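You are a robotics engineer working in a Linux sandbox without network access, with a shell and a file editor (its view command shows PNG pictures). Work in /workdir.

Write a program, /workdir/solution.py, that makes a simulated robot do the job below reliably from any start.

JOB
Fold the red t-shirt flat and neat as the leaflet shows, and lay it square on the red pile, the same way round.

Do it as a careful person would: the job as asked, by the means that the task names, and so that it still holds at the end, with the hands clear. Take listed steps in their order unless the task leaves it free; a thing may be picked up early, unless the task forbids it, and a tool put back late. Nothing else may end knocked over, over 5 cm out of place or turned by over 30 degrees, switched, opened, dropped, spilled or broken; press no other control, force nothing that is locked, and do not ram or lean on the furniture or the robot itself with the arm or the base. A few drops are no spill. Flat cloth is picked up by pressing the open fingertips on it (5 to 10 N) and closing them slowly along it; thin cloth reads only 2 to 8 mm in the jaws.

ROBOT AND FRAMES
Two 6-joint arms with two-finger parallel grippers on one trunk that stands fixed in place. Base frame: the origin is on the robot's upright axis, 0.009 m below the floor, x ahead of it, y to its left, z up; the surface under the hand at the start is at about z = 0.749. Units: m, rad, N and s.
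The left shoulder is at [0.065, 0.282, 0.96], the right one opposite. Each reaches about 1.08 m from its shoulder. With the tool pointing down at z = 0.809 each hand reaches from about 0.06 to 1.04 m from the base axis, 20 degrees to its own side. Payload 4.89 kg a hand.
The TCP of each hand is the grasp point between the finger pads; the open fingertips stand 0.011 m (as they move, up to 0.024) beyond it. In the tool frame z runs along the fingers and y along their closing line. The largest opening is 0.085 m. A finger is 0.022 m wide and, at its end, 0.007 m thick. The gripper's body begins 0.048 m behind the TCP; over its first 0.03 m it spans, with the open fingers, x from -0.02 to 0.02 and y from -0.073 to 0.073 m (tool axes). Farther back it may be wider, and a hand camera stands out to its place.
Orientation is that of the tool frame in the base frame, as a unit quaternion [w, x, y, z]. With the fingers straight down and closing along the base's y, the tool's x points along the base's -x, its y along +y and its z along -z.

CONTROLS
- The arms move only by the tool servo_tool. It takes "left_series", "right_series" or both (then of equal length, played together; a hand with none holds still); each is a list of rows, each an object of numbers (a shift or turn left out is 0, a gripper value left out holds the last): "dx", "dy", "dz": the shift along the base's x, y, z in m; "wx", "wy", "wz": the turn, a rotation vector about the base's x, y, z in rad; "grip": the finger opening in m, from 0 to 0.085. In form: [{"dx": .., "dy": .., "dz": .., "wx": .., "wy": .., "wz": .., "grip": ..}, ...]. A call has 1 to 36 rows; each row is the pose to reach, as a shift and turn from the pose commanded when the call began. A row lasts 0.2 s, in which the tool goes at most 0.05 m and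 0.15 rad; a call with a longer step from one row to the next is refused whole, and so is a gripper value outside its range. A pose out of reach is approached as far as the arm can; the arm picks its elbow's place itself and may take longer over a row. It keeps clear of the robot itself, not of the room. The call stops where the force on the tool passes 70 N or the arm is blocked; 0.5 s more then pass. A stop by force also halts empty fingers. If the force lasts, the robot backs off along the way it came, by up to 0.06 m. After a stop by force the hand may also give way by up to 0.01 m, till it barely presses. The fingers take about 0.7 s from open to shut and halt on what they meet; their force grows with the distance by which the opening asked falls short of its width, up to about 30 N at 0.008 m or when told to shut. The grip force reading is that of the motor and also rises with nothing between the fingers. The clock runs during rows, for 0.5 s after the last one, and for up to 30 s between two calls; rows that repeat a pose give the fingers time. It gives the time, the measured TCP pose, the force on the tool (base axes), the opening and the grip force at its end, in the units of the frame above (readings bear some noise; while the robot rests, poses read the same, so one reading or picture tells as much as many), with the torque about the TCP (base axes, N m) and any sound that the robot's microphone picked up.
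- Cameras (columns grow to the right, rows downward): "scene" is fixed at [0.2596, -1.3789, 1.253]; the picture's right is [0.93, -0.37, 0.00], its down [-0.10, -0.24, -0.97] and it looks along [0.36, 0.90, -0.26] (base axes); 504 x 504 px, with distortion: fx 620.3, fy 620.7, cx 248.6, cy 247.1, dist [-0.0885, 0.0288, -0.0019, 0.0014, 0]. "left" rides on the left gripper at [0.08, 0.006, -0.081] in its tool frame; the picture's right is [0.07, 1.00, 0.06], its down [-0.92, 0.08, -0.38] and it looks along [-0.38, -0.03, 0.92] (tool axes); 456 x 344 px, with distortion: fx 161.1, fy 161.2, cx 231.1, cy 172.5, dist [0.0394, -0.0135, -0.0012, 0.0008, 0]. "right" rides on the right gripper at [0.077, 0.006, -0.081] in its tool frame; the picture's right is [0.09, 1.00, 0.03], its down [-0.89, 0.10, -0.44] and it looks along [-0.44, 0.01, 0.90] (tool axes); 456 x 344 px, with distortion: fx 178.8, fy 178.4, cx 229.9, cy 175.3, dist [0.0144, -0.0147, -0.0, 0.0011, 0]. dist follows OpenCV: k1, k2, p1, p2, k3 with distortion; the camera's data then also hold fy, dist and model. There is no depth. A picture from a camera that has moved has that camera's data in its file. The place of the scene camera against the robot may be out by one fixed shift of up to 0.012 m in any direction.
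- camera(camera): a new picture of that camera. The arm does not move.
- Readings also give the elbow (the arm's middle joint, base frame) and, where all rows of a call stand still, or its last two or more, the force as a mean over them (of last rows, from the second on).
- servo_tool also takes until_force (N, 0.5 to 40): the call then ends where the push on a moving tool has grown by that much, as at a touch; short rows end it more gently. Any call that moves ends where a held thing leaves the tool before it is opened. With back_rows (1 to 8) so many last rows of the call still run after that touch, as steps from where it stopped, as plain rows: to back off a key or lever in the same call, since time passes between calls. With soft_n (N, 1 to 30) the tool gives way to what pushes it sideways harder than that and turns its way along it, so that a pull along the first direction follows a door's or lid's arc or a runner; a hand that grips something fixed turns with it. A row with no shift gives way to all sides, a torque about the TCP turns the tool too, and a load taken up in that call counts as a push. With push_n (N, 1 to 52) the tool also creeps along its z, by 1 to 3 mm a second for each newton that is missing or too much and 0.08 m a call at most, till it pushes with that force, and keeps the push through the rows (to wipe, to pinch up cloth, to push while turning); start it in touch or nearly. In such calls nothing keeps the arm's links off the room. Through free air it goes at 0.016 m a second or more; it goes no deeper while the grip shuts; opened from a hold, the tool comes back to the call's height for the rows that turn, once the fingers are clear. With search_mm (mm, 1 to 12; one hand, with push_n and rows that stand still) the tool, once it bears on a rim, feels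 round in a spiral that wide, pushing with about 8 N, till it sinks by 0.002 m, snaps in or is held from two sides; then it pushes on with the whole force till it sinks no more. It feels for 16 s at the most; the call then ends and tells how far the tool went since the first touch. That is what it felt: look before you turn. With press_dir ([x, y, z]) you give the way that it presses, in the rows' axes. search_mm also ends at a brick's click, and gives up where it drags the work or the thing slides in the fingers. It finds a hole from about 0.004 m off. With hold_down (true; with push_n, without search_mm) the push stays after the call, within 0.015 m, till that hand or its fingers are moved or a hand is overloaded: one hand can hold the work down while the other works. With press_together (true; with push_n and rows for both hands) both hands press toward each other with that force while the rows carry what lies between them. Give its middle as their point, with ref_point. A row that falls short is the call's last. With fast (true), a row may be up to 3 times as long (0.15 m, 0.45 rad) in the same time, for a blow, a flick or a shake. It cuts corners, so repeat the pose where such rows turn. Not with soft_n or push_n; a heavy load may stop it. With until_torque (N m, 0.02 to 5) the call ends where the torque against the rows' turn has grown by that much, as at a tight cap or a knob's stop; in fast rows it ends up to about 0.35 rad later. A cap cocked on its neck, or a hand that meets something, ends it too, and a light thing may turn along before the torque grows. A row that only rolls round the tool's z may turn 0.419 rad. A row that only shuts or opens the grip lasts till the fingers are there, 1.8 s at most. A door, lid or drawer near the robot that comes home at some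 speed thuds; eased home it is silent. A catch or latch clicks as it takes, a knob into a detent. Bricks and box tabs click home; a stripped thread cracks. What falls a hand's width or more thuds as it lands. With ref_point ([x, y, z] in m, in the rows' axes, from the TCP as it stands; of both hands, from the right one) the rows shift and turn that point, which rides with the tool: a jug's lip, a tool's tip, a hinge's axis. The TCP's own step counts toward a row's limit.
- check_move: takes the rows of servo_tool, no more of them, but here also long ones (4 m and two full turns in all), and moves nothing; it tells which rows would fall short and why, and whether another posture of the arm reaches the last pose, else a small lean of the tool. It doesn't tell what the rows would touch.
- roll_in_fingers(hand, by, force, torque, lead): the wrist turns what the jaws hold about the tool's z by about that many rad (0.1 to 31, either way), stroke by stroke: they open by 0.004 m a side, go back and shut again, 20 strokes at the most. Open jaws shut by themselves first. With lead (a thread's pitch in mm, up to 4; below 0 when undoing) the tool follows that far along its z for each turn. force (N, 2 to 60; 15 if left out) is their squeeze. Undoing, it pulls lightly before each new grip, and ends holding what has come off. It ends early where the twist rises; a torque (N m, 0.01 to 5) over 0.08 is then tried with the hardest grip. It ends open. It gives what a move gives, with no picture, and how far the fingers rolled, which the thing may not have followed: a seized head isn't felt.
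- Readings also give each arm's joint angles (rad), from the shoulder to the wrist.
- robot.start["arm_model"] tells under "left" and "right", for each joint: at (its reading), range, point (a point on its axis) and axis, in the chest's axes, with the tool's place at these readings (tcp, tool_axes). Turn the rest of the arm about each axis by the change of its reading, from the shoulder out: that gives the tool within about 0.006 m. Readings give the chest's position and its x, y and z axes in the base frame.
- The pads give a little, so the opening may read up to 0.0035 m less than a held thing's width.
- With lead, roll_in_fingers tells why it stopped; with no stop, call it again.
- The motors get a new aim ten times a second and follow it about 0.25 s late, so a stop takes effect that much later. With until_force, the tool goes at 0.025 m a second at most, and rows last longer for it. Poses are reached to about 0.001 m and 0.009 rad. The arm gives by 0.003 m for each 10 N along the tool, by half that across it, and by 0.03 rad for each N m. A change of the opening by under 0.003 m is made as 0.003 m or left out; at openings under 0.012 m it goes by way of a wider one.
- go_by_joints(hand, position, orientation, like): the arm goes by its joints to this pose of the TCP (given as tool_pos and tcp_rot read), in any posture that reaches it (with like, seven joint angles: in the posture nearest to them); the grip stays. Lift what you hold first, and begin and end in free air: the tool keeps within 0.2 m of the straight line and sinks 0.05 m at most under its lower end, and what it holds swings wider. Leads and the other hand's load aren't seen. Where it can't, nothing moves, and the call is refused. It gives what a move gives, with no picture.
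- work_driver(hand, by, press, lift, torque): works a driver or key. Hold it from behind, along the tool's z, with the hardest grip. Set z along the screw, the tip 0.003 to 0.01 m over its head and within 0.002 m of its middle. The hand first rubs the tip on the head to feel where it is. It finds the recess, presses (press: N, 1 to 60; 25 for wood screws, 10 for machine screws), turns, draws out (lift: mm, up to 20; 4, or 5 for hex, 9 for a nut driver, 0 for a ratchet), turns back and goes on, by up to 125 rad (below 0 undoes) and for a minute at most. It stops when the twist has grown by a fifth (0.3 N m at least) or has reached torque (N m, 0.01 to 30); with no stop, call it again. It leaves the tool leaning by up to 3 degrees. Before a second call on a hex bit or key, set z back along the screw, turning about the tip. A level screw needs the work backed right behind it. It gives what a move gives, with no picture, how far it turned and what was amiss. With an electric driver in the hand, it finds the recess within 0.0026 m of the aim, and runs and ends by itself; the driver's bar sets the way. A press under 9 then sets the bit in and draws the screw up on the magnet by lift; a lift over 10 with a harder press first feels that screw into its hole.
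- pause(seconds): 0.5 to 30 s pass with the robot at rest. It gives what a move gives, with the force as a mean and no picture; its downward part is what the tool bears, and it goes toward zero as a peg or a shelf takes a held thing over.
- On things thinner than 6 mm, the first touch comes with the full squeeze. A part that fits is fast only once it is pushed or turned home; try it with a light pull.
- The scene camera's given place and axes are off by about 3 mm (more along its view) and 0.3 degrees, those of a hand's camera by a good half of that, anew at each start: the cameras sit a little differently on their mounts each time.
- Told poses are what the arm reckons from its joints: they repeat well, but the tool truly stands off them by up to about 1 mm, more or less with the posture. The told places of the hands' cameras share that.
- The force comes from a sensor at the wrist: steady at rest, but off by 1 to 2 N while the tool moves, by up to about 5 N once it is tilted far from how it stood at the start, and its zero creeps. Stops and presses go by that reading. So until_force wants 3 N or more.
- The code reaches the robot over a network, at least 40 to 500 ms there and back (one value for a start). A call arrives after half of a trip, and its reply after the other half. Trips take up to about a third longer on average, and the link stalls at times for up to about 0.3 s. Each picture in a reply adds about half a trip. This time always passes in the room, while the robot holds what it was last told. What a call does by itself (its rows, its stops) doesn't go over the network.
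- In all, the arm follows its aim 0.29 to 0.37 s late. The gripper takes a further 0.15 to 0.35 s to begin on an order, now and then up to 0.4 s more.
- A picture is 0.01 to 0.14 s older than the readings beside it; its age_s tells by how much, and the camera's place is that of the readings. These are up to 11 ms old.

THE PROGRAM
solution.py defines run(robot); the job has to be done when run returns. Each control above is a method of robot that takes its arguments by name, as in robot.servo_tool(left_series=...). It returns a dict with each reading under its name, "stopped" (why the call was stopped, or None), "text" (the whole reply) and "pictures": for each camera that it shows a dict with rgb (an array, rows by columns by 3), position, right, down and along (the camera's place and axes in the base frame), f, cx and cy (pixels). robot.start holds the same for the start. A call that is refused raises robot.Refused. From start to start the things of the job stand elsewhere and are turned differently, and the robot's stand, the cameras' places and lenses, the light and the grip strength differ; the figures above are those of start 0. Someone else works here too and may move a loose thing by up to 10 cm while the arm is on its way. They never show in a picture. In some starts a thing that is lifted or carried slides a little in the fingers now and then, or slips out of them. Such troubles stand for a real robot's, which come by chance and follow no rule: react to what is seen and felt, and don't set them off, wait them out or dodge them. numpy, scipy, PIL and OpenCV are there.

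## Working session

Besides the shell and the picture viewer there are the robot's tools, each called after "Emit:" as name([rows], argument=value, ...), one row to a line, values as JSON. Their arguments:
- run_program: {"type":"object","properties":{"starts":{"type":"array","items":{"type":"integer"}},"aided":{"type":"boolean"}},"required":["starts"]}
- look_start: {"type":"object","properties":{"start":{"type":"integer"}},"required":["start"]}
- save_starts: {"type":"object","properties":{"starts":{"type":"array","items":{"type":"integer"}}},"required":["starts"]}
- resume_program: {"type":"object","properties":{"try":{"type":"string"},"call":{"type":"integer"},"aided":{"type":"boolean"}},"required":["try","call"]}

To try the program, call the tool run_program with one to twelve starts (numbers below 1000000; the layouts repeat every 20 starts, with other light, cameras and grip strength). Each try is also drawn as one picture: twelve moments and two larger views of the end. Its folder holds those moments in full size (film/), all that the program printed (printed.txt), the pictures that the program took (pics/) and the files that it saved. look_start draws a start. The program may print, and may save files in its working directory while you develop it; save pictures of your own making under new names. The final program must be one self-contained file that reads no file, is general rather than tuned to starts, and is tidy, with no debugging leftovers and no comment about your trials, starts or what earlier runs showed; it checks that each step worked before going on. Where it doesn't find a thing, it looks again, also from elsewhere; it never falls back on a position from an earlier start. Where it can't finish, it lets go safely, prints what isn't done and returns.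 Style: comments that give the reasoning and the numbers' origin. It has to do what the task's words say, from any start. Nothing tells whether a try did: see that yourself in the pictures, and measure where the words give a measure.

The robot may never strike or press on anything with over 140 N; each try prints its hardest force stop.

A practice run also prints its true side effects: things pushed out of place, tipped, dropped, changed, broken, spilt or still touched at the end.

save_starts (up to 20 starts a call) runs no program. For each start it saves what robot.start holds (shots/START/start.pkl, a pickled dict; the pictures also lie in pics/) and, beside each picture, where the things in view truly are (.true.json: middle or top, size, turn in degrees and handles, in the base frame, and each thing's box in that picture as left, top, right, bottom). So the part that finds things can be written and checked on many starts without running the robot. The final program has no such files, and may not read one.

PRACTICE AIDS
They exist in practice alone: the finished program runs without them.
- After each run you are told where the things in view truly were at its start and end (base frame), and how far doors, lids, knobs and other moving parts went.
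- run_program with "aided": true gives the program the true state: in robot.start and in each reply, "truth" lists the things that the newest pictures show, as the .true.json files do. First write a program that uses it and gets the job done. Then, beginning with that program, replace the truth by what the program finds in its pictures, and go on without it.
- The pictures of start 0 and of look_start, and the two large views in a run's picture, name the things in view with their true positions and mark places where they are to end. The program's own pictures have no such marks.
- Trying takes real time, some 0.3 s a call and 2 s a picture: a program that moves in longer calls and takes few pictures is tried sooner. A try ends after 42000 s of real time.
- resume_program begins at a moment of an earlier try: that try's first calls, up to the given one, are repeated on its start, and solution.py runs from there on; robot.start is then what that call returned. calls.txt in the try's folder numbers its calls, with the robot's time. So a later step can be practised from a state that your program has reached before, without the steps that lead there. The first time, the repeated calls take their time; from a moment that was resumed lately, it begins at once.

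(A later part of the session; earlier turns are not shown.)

View /workdir/v/leaf.png

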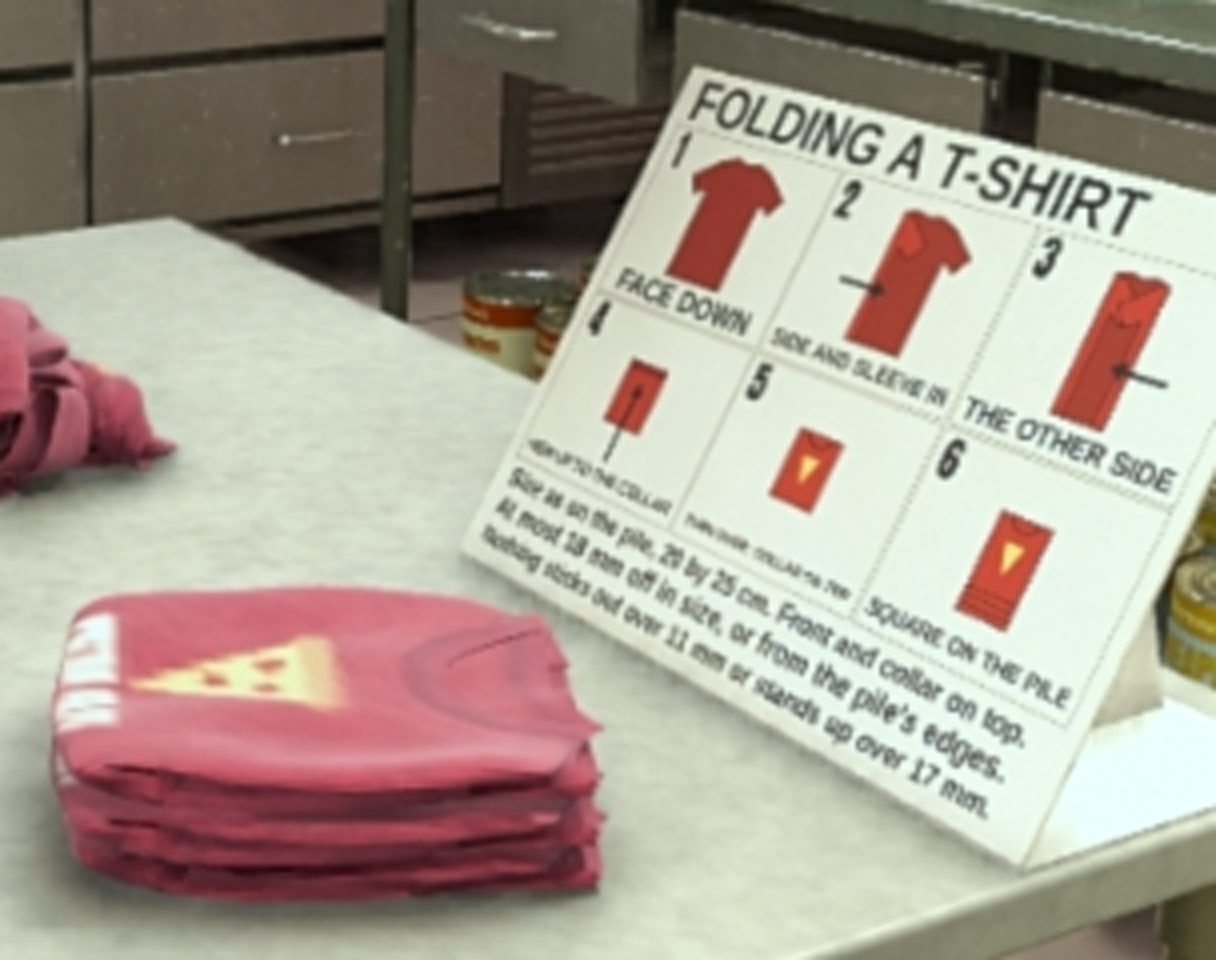

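View /workdir/v/sc0.png

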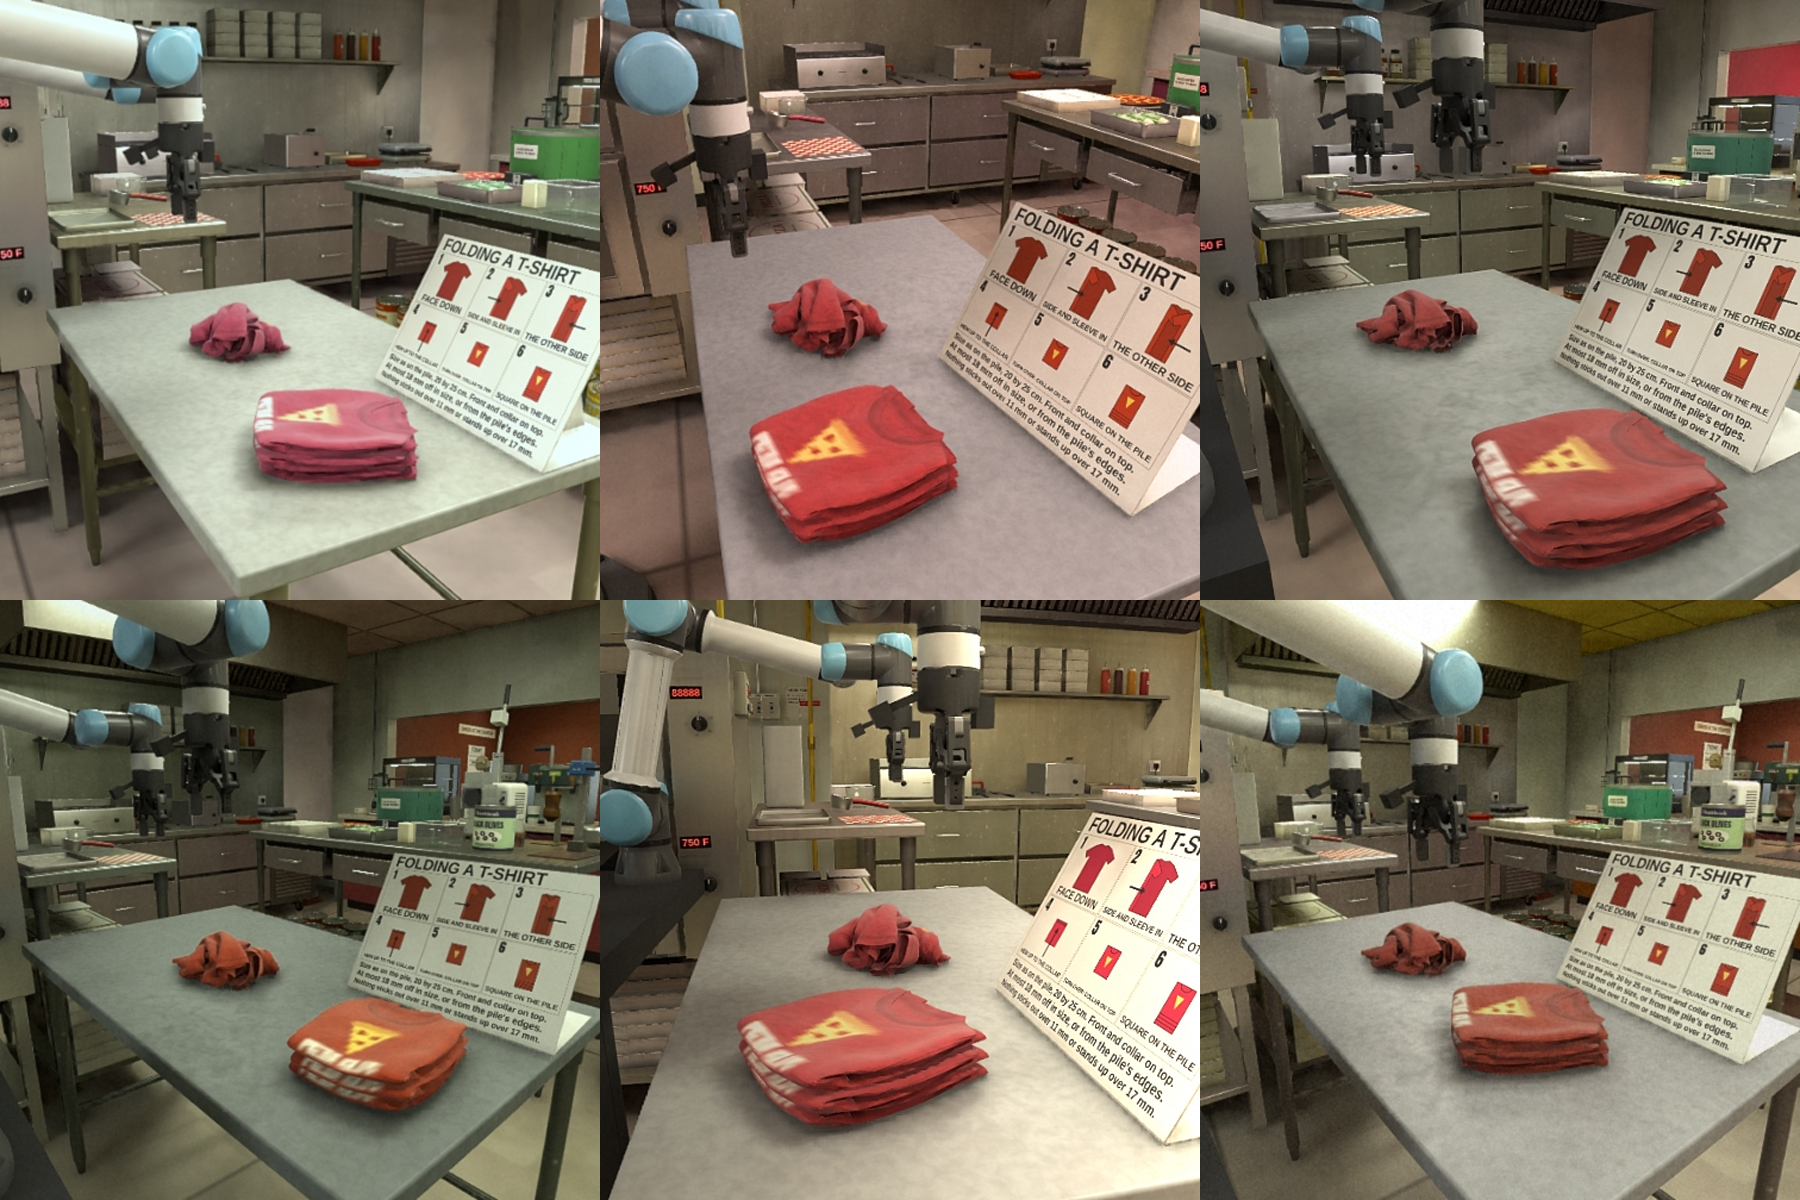

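View /workdir/v/sc6.png

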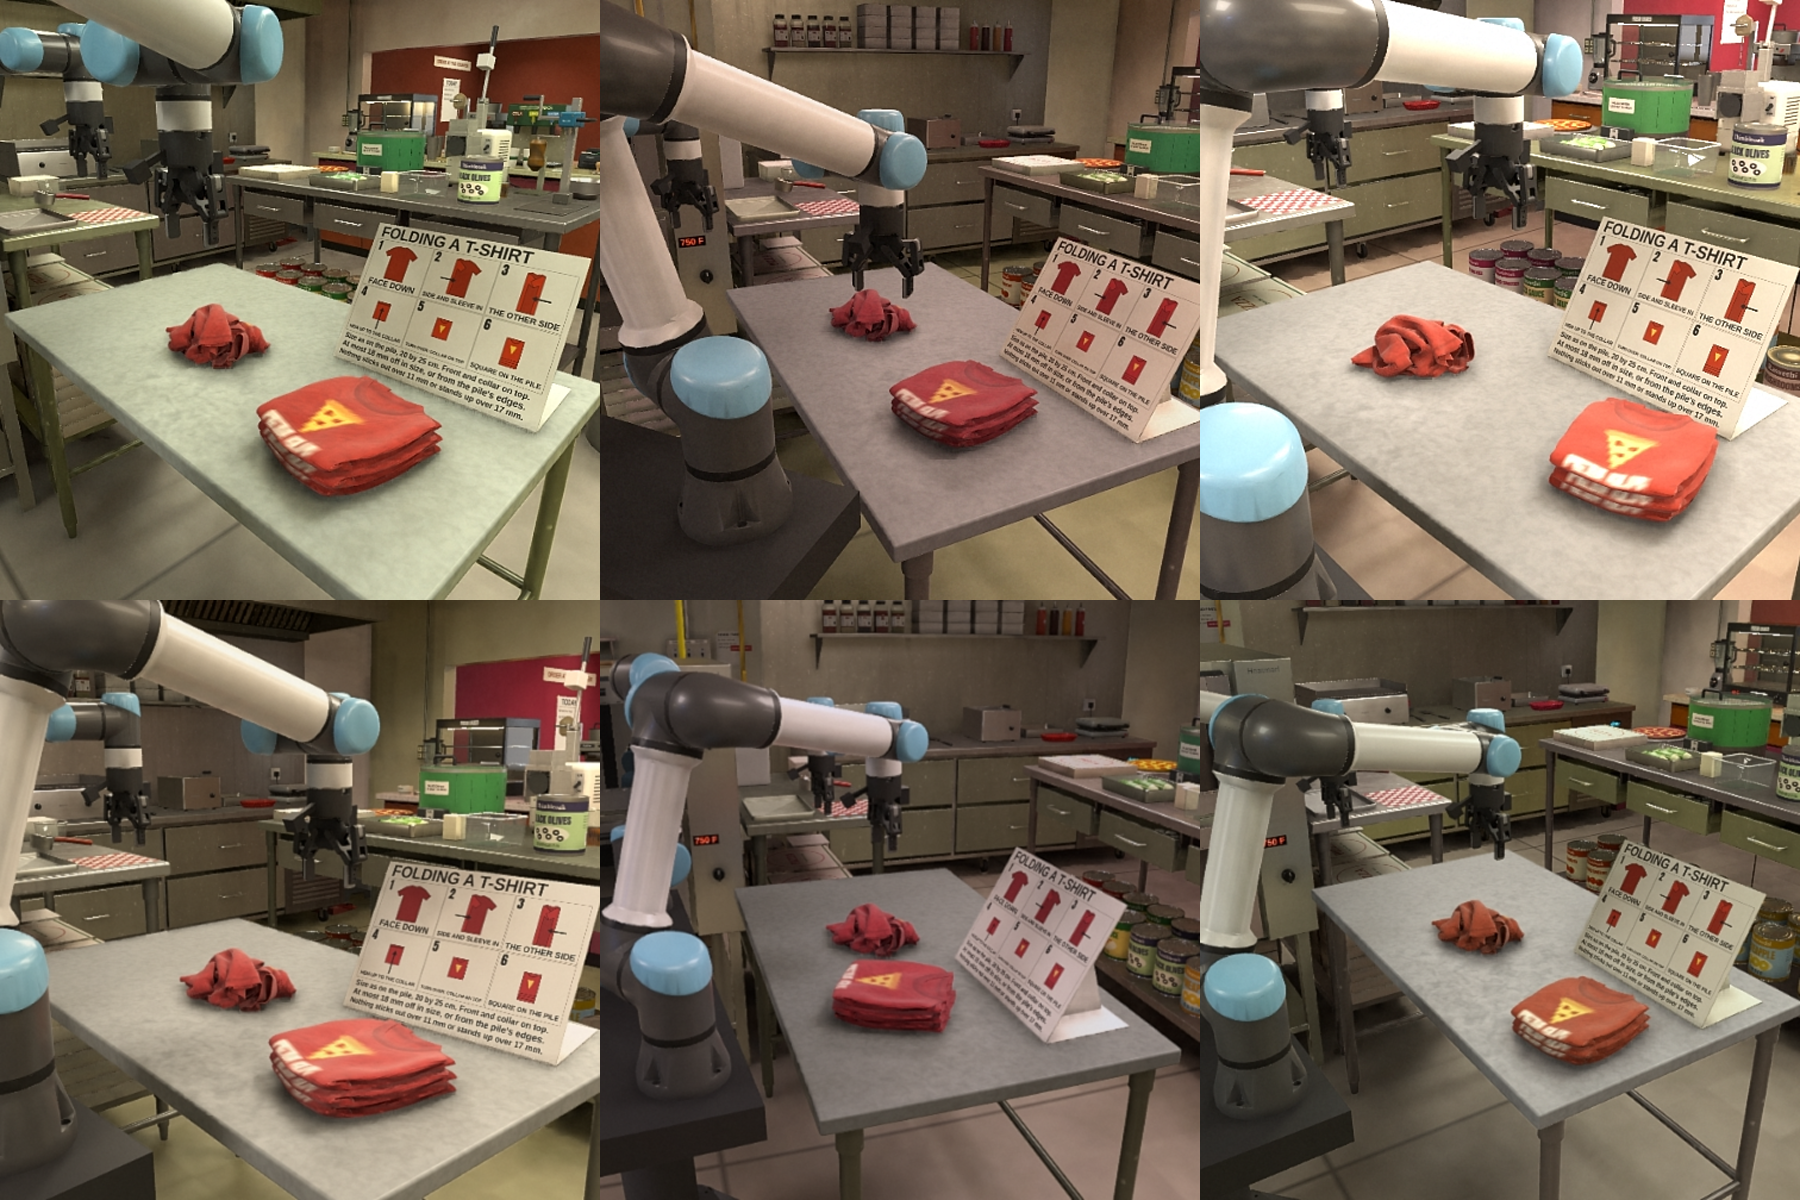

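```bash
cd /workdir && cat > tools.py <<'E'
import numpy as np, cv2, pickle, json
def project(p, X):
    X=np.asarray(X,float); R=np.array([p['right'],p['down'],p['along']],float)
    c=(X-np.array(p['position']))@R.T
    z=c[...,2]; x=c[...,0]/z; y=c[...,1]/z
    k1,k2,p1,p2,k3=p.get('dist',[0]*5); r2=x*x+y*y
    g=1+k1*r2+k2*r2*r2+k3*r2**3
    xd=x*g+2*p1*x*y+p2*(r2+2*x*x); yd=y*g+p1*(r2+2*y*y)+2*p2*x*y
    u=p['f']*xd+p['cx']; v=p.get('fy',p['f'])*yd+p['cy']
    bad=(z<=0.01)|(r2>3.6)
    return np.where(bad,-1e4,u),np.where(bad,-1e4,v)
def ortho(p,z,x0=0.1,x1=1.5,y0=-1.0,y1=0.9,res=0.005,rgb=None):
    xs=np.arange(x1,x0,-res); ys=np.arange(y1,y0,-res)
    X,Y=np.meshgrid(xs,ys,indexing='ij')
    u,v=project(p,np.stack([X,Y,X*0+z],-1))
    return cv2.remap(p['rgb'] if rgb is None else rgb,u.astype('f4'),v.astype('f4'),cv2.INTER_LINEAR)
def grid(ims,n):
    ims=list(ims)
    h=max(i.shape[0] for i in ims); w=max(i.shape[1] for i in ims)
    ims=[cv2.copyMakeBorder(i,0,h-i.shape[0],0,w-i.shape[1],cv2.BORDER_CONSTANT) for i in ims]
    while len(ims)%n: ims.append(ims[0]*0)
    return np.vstack([np.hstack(ims[i:i+n]) for i in range(0,len(ims),n)])
def save(n,im): cv2.imwrite(n,np.ascontiguousarray(im[...,::-1]))
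def loadpic(f):
    p=json.load(open(f[:-4]+'.json')); p['rgb']=np.ascontiguousarray(cv2.imread(f)[...,::-1]); return p
E
python3 -c "
from tools import *
ims=[]
for i in range(20):
    s=pickle.load(open(f'shots/{i}/start.pkl','rb'))
    t=json.load(open(f'shots/{i}/pics/000_scene.true.json'))['things'][0]
    z=t['own_corners'][0][2]-.001
    o=ortho(s['pictures']['scene'],z)
    for c in ('left','right'):
        p=s['pictures'][c]; r=p['rgb'].copy(); r[200:]=0
        a=ortho(p,z,rgb=r); m=a.min(-1)>20; o[m]=a[m]
    for x in (0.5,1.0): cv2.line(o,(0,int((1.5-x)/.005)),(400,int((1.5-x)/.005)),(0,255,255),1)
    for y in (-.5,0,.5): cv2.line(o,(int((.9-y)/.005),0),(int((.9-y)/.005),400),(0,255,255),1)
    cv2.putText(o,str(i),(5,25),0,1,(255,255,0),2)
    ims.append(o)
    P=s['pictures']
    print(i,P['scene']['position'],P['scene']['f'],P['left']['f'],P['right']['f'],P['left']['rgb'].shape,s['left_tool_pos'],s['right_tool_pos'],P['left']['along'],P['right']['along'])
save('v/lay.png',grid(ims,5))
"
```

```text
0 [ 0.2596 -1.3789  1.253 ] 620.3 161.1 178.8 (344, 456, 3) [0.6579, 0.3068, 1.0464] [0.541, -0.1461, 1.0742] [ 0.3819 -0.0322 -0.9236] [ 0.4437  0.0139 -0.8961]
1 [ 0.4496 -1.0006  1.3013] 485.7 139.7 159.3 (344, 456, 3) [0.5389, 0.1536, 1.0456] [0.5238, -0.1997, 1.007] [ 0.4427  0.0158 -0.8966] [ 0.422   0.0112 -0.9066]
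2 [ 0.1296 -0.974   1.119 ] 489.1 192.9 170.5 (344, 456, 3) [0.5192, 0.2106, 1.0549] [0.5255, -0.1954, 1.0797] [ 0.3887  0.0262 -0.921 ] [ 0.4655 -0.0625 -0.8829]
3 [ 0.0711 -0.9103  1.1305] 433.8 169.3 194.6 (344, 456, 3) [0.6393, 0.2954, 1.0315] [0.5415, -0.1447, 1.1042] [ 0.3809  0.0621 -0.9225] [ 0.3811  0.0259 -0.9242]
4 [ 0.4986 -1.1049  1.0721] 534.3 132.5 180.4 (344, 456, 3) [0.6403, 0.3142, 1.0332] [0.6423, -0.3236, 1.0277] [ 0.4636  0.0075 -0.886 ] [ 0.3561 -0.0359 -0.9338]
5 [ 0.106  -0.9436  1.145 ] 420.6 138.6 144.3 (344, 456, 3) [0.6231, 0.2284, 1.0351] [0.5741, -0.2313, 1.0298] [ 0.4275  0.049  -0.9026] [ 0.4803 -0.0585 -0.8752]
6 [ 0.1073 -0.7193  1.2251] 435.8 151.7 183.0 (344, 456, 3) [0.6469, 0.3897, 1.1089] [0.5518, -0.0983, 1.0603] [ 0.4023  0.065  -0.9132] [ 0.4418  0.0136 -0.897 ]
7 [-0.499  -0.9251  1.3466] 535.4 168.1 162.2 (344, 456, 3) [0.5939, 0.1036, 1.0257] [0.4546, -0.4468, 0.996] [ 0.3962  0.0439 -0.9171] [ 0.3969 -0.064  -0.9157]
8 [-0.1575 -0.9966  1.3752] 613.2 166.1 159.9 (344, 456, 3) [0.6459, 0.4079, 1.0439] [0.6144, -0.1704, 1.0778] [ 0.4079  0.0269 -0.9126] [ 0.3557  0.0459 -0.9335]
9 [-0.2241 -1.1648  1.221 ] 610.9 150.1 147.7 (344, 456, 3) [0.6062, 0.1774, 1.0312] [0.6673, -0.3458, 1.0079] [ 0.4088  0.0449 -0.9115] [ 0.4704 -0.0286 -0.882 ]
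10 [-0.0059 -1.4983  1.4584] 623.8 167.9 139.2 (344, 456, 3) [0.5689, 0.4507, 1.0192] [0.5592, -0.0407, 1.0432] [ 0.3501  0.0536 -0.9352] [ 0.4738  0.0343 -0.8799]
11 [-0.174  -1.4888  1.5612] 617.7 172.2 160.3 (344, 456, 3) [0.5005, 0.2524, 1.0337] [0.6555, -0.2096, 1.0515] [ 0.4685  0.0361 -0.8828] [ 0.4459 -0.0352 -0.8943]
12 [-0.1295 -0.9637  1.0789] 431.8 149.8 193.2 (344, 456, 3) [0.5563, 0.0682, 1.0715] [0.5893, -0.3532, 1.0558] [ 0.469   0.0363 -0.8824] [ 4.815e-01  5.000e-04 -8.765e-01]
13 [ 0.2165 -0.9524  1.0802] 425.5 167.3 146.0 (344, 456, 3) [0.6644, 0.2937, 0.9954] [0.7284, -0.3253, 0.9998] [ 0.4099  0.0037 -0.9122] [ 0.4729 -0.0666 -0.8786]
14 [-0.0404 -0.7602  1.1602] 432.8 209.9 151.0 (344, 456, 3) [0.6362, 0.3098, 1.1078] [0.5225, -0.2032, 1.0885] [ 0.372  -0.0696 -0.9257] [ 0.377   0.0234 -0.9259]
15 [-0.2771 -1.4363  1.4823] 617.7 172.1 169.1 (344, 456, 3) [0.6587, 0.3678, 1.0882] [0.5571, -0.2306, 1.0206] [ 0.3938  0.0046 -0.9193] [ 0.4507  0.0448 -0.8916]
16 [ 0.3239 -0.9792  1.236 ] 458.0 138.1 174.3 (344, 456, 3) [0.7006, 0.3493, 1.012] [0.6495, -0.294, 1.0299] [ 0.4722  0.0592 -0.8795] [ 0.4019  0.0625 -0.9136]
17 [ 0.0536 -1.2045  1.4345] 606.0 146.8 175.0 (344, 456, 3) [0.5498, 0.3255, 1.1035] [0.6675, -0.2701, 1.0306] [ 0.424   0.0068 -0.9056] [ 0.3532  0.0161 -0.9354]
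18 [0.9454 0.6451 1.2313] 521.5 141.1 164.2 (344, 456, 3) [0.5328, 0.1736, 1.0437] [0.5829, -0.3043, 1.0375] [ 0.367   0.0577 -0.9284] [ 0.4185  0.033  -0.9077]
19 [ 0.6465 -1.1613  1.0988] 512.1 151.9 160.9 (344, 456, 3) [0.6327, 0.3161, 1.0991] [0.571, -0.308, 1.0243] [ 3.820e-01 -8.000e-04 -9.242e-01] [ 0.4778  0.0448 -0.8773]
```

View /workdir/v/lay.png

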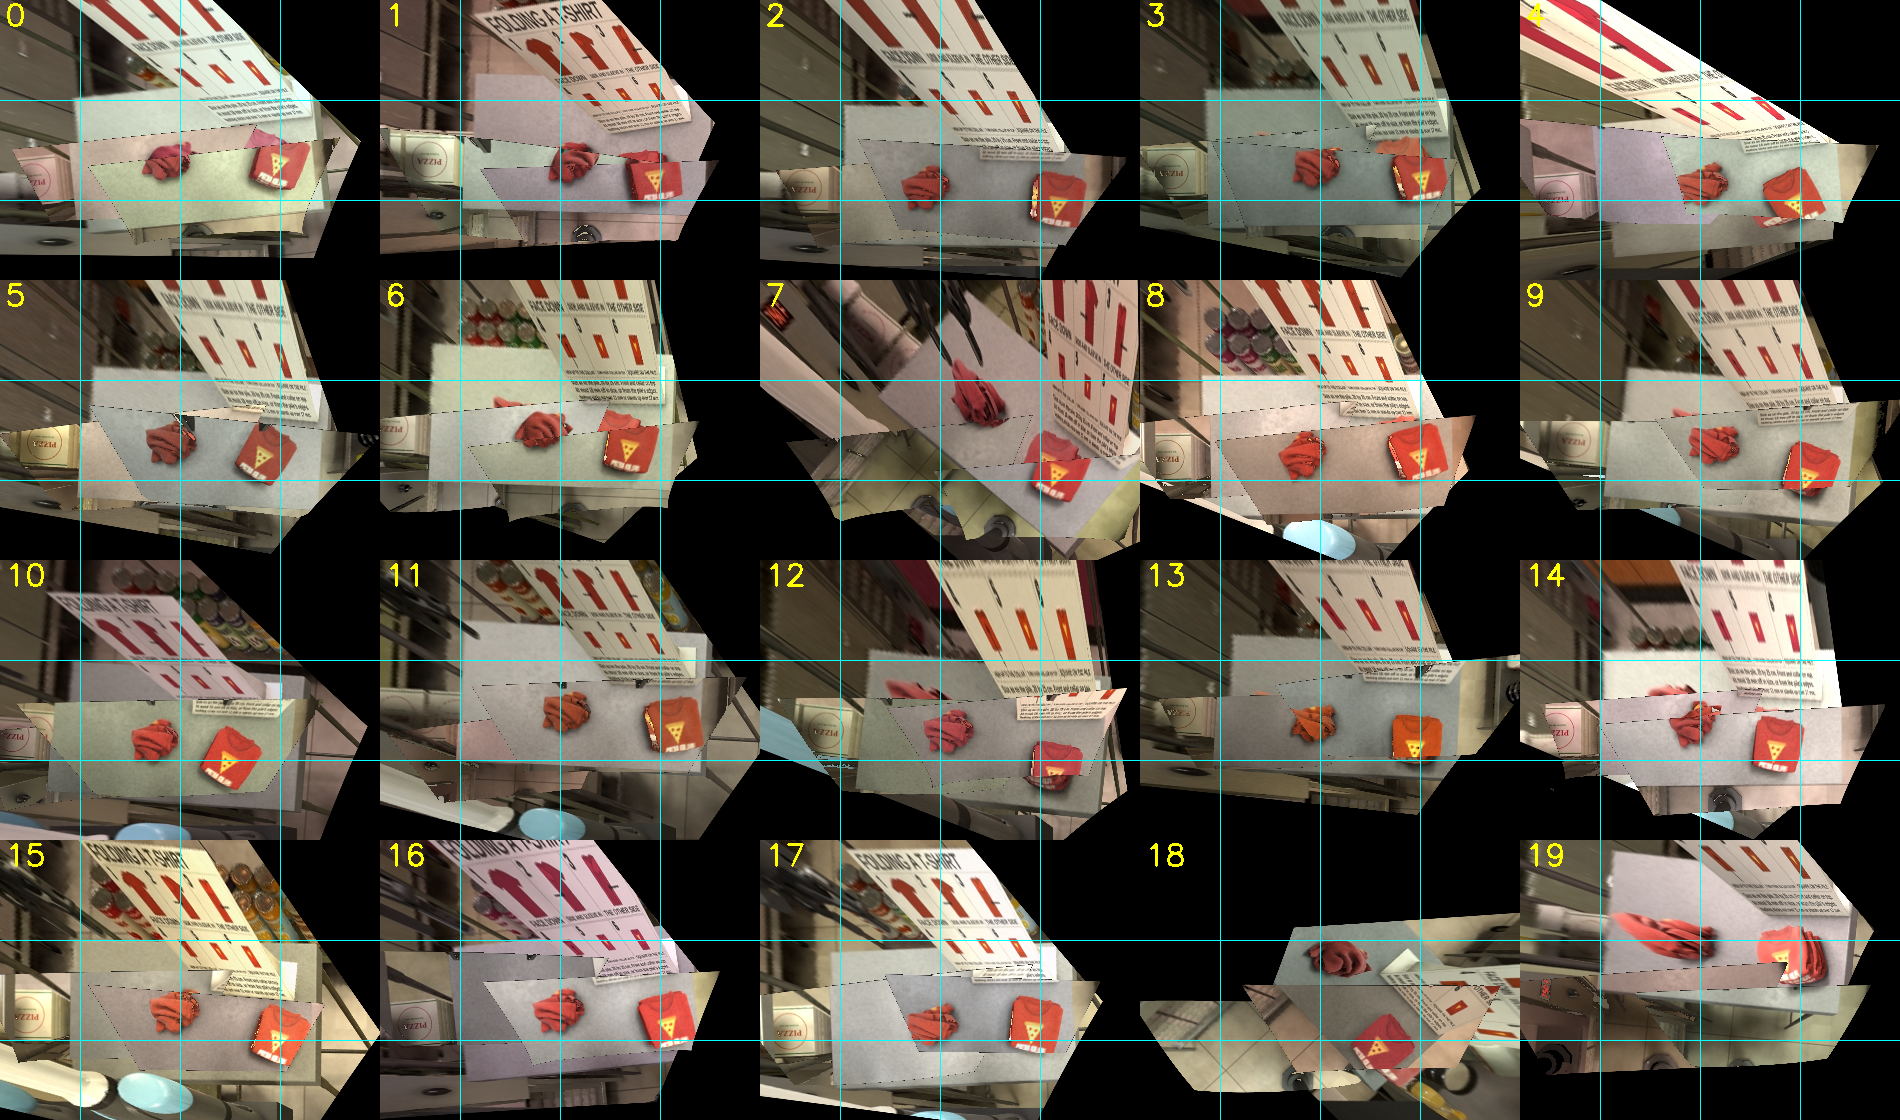

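```bash
cd /workdir && mkdir -p src && cat > src/base0.py <<'E'
import time, pickle
import numpy as np, cv2
from scipy.spatial.transform import Rotation as Rot

DOWN = np.array([[-1.,0,0],[0,1,0],[0,0,-1]])
def pose_R(yaw=0., lean=0., lean_dir=0.):
    """yaw about z, then fingers lean by `lean` toward compass direction lean_dir (deg)."""
    R = Rot.from_euler('z', yaw, degrees=True).as_matrix() @ DOWN
    a = np.radians(lean_dir)
    return Rot.from_rotvec(np.radians(lean)*np.array([np.sin(a), -np.cos(a), 0])).as_matrix() @ R

class Arms:
    def __init__(s, robot):
        s.r = robot; s.last = robot.start; s.p = {}; s.R = {}; s.n = 0; s.t0 = time.time()
        s.sync()
    def sync(s):
        for h in ('left','right'):
            s.p[h] = np.array(s.last[h+'_tool_pos'], float)
            w,x,y,z = s.last[h+'_tcp_rot']; s.R[h] = Rot.from_quat([x,y,z,w]).as_matrix()
    def log(s, tag):
        r = s.last
        print(f"[{time.time()-s.t0:6.1f} t={r['time']}] {tag}", *[f"{h[0]}:{r[h+'_tool_pos']} F{r[h+'_ft_force']} w{r[h+'_width']} g{r[h+'_finger_force']}" for h in ('left','right')], r['stopped'], flush=True)
    def play(s, paths, tag='', **kw):
        n = len(next(iter(paths.values())))
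        for i in range(0, n, 36):
            args = {}
            for h, path in paths.items():
                rows = []
                for p,R,g in path[i:i+36]:
                    d = p - s.p[h]; w = Rot.from_matrix(R @ s.R[h].T).as_rotvec()
                    row = dict(zip(('dx','dy','dz','wx','wy','wz'), map(float, [*d,*w])))
                    if g is not None: row['grip'] = float(g)
                    rows.append(row)
                args[h+'_series'] = rows
            s.last = s.r.servo_tool(**args, **kw)
            s.log(tag)
            if s.last['stopped'] or 'push_n' in kw:
                print('   ', s.last['text'].replace('\n',' | ')[:300])
                s.sync()
                if s.last['stopped']: return False
            else:
                for h, path in paths.items():
                    s.p[h], s.R[h] = path[i:i+36][-1][:2]
                    if np.linalg.norm(s.p[h]-s.last[h+'_tool_pos'])>0.008:
                        print('   SHORT', s.last['text'].replace('\n',' | ')[:400]); s.sync(); return False
        return True
    def move(s, tag='', step=0.045, n=1, **kw):
        goals = {h: kw.pop(h) for h in ('left','right') if h in kw}
        G = {}
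        for h, g in goals.items():
            p,R,grip = (list(g)+[None,None])[:3]
            p = s.p[h] if p is None else np.array(p,float); R = s.R[h] if R is None else R
            w = Rot.from_matrix(R @ s.R[h].T).as_rotvec()
            n = max(n, int(np.ceil(np.linalg.norm(p-s.p[h])/step)), int(np.ceil(np.linalg.norm(w)/0.14)))
            G[h] = p,w,grip
        return s.play({h: [(s.p[h]+(p-s.p[h])*k/n, Rot.from_rotvec(w*k/n).as_matrix()@s.R[h], grip) for k in range(1,n+1)] for h,(p,w,grip) in G.items()}, tag, **kw)
    def look(s, *cams):
        out = []
        for c in cams:
            r = s.r.camera(camera=c); out.append(r['pictures'][c])
            for t in r.get('truth', []) if isinstance(r.get('truth', []), list) else r['truth']['things']:
                if t['name']=='red t-shirt': s.truth = t; print('   truth', c, {k:v for k,v in t.items() if k not in ('name','box')})
        return out
E
cat > src/e1.py <<'E'
def run(robot):
    A = Arms(robot)
    print(robot.start.get('truth'))
    A.move('over', left=([0.70,0.10,0.93],pose_R()), right=([0.62,-0.45,0.97],pose_R(0,20,180)))
    print(A.last['text'], A.last.keys(), A.last['pictures'].keys())
    A.look('left','right')
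    A.move('down', left=([0.69,0.07,0.85],))
    A.move('down', left=([0.69,0.07,0.79],), until_force=5)
    A.move('shut', left=(None,None,0.0))
    A.move('lift', left=([0.62,0.15,1.35],pose_R(0,60,-30)), right=([0.5,-0.25,1.05],pose_R(60,50,60)))
    A.look('left','right','scene')
E
cat src/base0.py src/e1.py > solution.py
```

```text
(no output)
```

Emit:
run_program(starts=[0], aided=true)

```text
start 0: the program ran to its end; ended at 16 s after 10 calls; force stops 0; side effects: cs shirt is still touched; picture: runs/002_start0/film.png
truly, at the start (base frame, m): red t-shirt middle [0.692, 0.063, 0.779], its own corners (two of the hem, then the upper outer ends) [[0.622, 0.102, 0.75], [0.674, 0.038, 0.753], [0.66, -0.017, 0.75], [0.66, 0.163, 0.75]], the middle of its top edge [0.782, 0.015, 0.758], 18% lying open; folded red t-shirt middle [0.683, -0.454, 0.801], turned -109.0 degrees
truly, at the end (base frame, m): red t-shirt middle [0.657, 0.134, 1.29], its own corners (two of the hem, then the upper outer ends) [[0.656, 0.106, 1.218], [0.659, 0.096, 1.268], [0.698, 0.059, 1.23], [0.646, 0.157, 1.129]], the middle of its top edge [0.726, 0.169, 1.213], 11% lying open; folded red t-shirt middle [0.683, -0.454, 0.801], turned -109.0 degrees; folded red t-shirt middle [0.683, -0.46, 0.78], turned -108.0 degrees; folded red t-shirt middle [0.69, -0.453, 0.759], turned -111.0 degrees
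ol_pos', 'right_tcp_rot', 'right_ft_force', 'right_torque', 'right_width', 'right_finger_force', 'right_joint angles', 'right_elbow', "left joints allow a turn about the tool's z of", "right joints allow a turn about the tool's z of", 'chest position', 'chest axes', 'truth', 'pictures']) dict_keys([])
   truth left {'centre': [0.692, 0.063, 0.779], 'corners': [[0.625, 0.178, 0.764], [0.657, -0.037, 0.762], [0.793, 0.0, 0.755], [0.717, 0.16, 0.758]], 'top_z': 0.837, 'own_corners': [[0.622, 0.102, 0.75], [0.674, 0.038, 0.753], [0.66, -0.017, 0.75], [0.66, 0.163, 0.75]], 'lies_open': 0.18, 'neck': [0.782, 0.015, 0.758]}
   truth right {'centre': [0.692, 0.063, 0.779], 'corners': [[0.625, 0.178, 0.764], [0.657, -0.037, 0.762], [0.793, 0.0, 0.755], [0.717, 0.16, 0.758]], 'top_z': 0.837, 'own_corners': [[0.622, 0.102, 0.75], [0.674, 0.038, 0.753], [0.66, -0.017, 0.75], [0.66, 0.163, 0.75]], 'lies_open': 0.18, 'neck': [0.782, 0.015, 0.758]}
[   3.4 t=4.2] down l:[0.6896, 0.07, 0.8499] F[0.4, -0.2, 0.6] w0.0853 g0.0 r:[0.6195, -0.4498, 0.9699] F[0.4, 0.1, -0.2] w0.0853 g0.0 None
[  29.4 t=7.5] down l:[0.6898, 0.0696, 0.7906] F[0.1, -0.2, 1.7] w0.0853 g0.7 r:[0.6196, -0.4498, 0.9697] F[0.5, -0.1, 0.2] w0.0853 g0.0 None
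[ 119.3 t=11.0] shut l:[0.6907, 0.0697, 0.7922] F[-0.7, -0.9, 5.9] w0.0165 g28.3 r:[0.6196, -0.4498, 0.9698] F[0.4, -0.1, 0.2] w0.0853 g0.1 None
[ 240.0 t=14.4] lift l:[0.6201, 0.1505, 1.3497] F[-0.7, -1.7, -0.6] w0.0148 g23.6 r:[0.4999, -0.2498, 1.0501] F[-4.0, -1.0, 0.9] w0.0853 g0.0 None
   truth left {'centre': [0.657, 0.134, 1.29], 'corners': [[0.583, 0.112, 1.305], [0.695, 0.048, 1.241], [0.757, 0.148, 1.248], [0.676, 0.208, 1.202]], 'top_z': 1.392, 'own_corners': [[0.656, 0.105, 1.218], [0.658, 0.096, 1.269], [0.701, 0.058, 1.23], [0.642, 0.156, 1.13]], 'lies_open': 0.11, 'neck': [0.725, 0.169, 1.213]}
   truth right {'centre': [0.658, 0.134, 1.29], 'corners': [[0.583, 0.112, 1.305], [0.692, 0.048, 1.241], [0.757, 0.149, 1.249], [0.677, 0.209, 1.203]], 'top_z': 1.392, 'own_corners': [[0.656, 0.106, 1.218], [0.659, 0.096, 1.268], [0.698, 0.058, 1.23], [0.647, 0.157, 1.129]], 'lies_open': 0.11, 'neck': [0.725, 0.169, 1.213]}
   truth scene {'centre': [0.657, 0.134, 1.29], 'corners': [[0.583, 0.112, 1.305], [0.692, 0.049, 1.24], [0.758, 0.148, 1.249], [0.677, 0.209, 1.202]], 'top_z': 1.392, 'own_corners': [[0.656, 0.106, 1.218], [0.658, 0.096, 1.268], [0.699, 0.059, 1.23], [0.646, 0.157, 1.129]], 'lies_open': 0.11, 'neck': [0.726, 0.169, 1.213]}
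```

View /workdir/runs/002_start0/film.png

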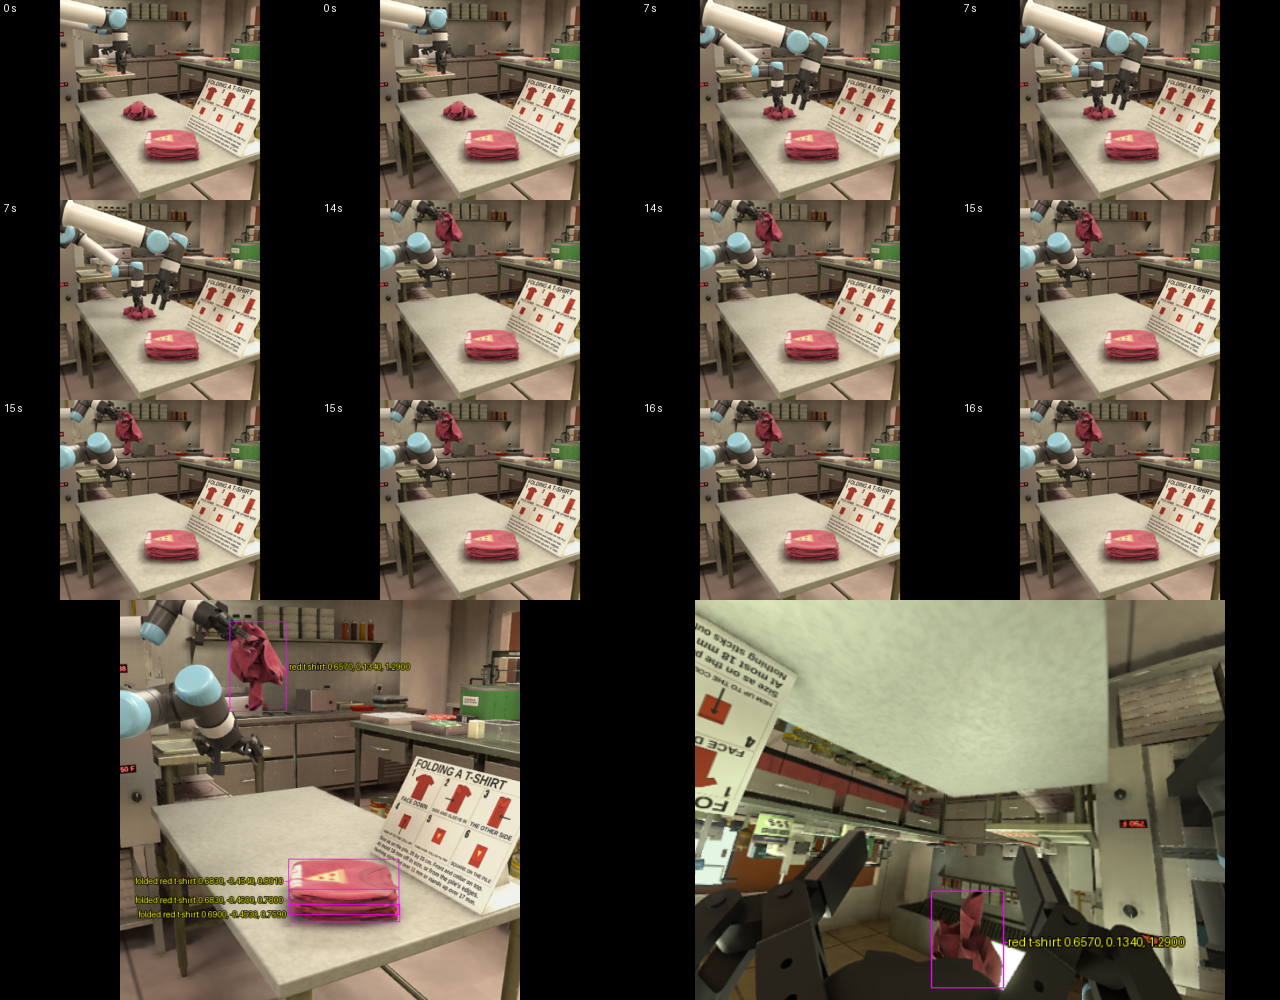

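View /workdir/v/a.png

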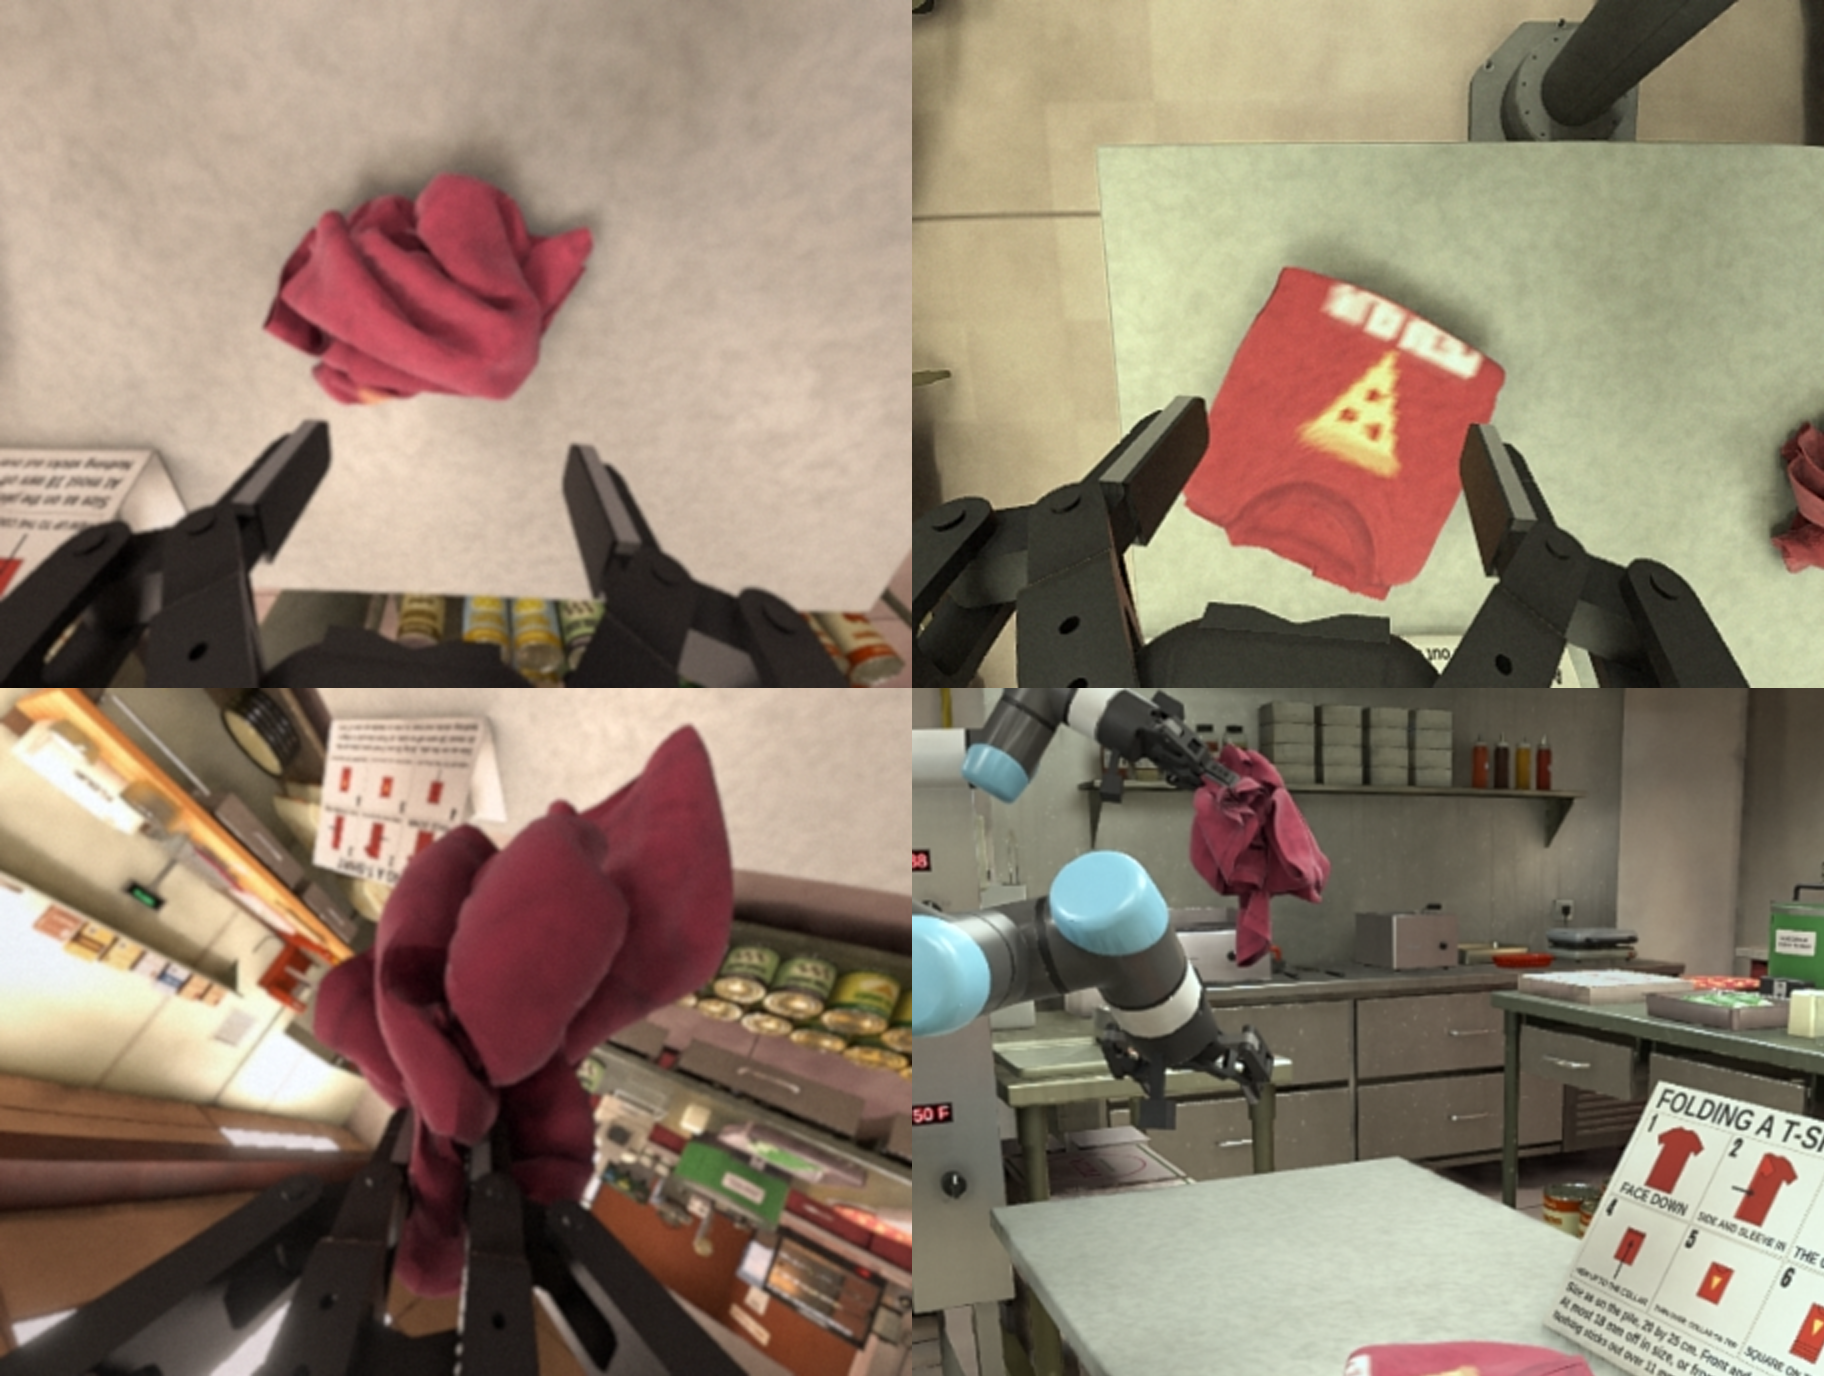

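```bash
cd /workdir && cat > src/e2.py <<'E'
def run(robot):
    import os
    print('WALL', time.time(), os.cpu_count())
    A = Arms(robot)
    A.move('over', left=([0.55,0.25,1.30],pose_R(0,12,0)), right=([0.55,-0.35,1.30],pose_R(0,12,0)))
    A.look('left','right')
    A.move('over', left=([0.75,0.15,1.15],pose_R(0,5,0)), right=([0.65,-0.45,1.12],pose_R(0,0,0)))
    A.look('left','right')
    for rows in ([{'dx':0.5}], [{'dy':-0.3},{'dy':-0.45},{'dy':-0.6}]):
        r = robot.check_move(left_series=rows); print({k:v for k,v in r.items() if k!='pictures'})
    print('WALL', time.time())
E
cat src/base0.py src/e2.py > solution.py
```

```text
(no output)
```

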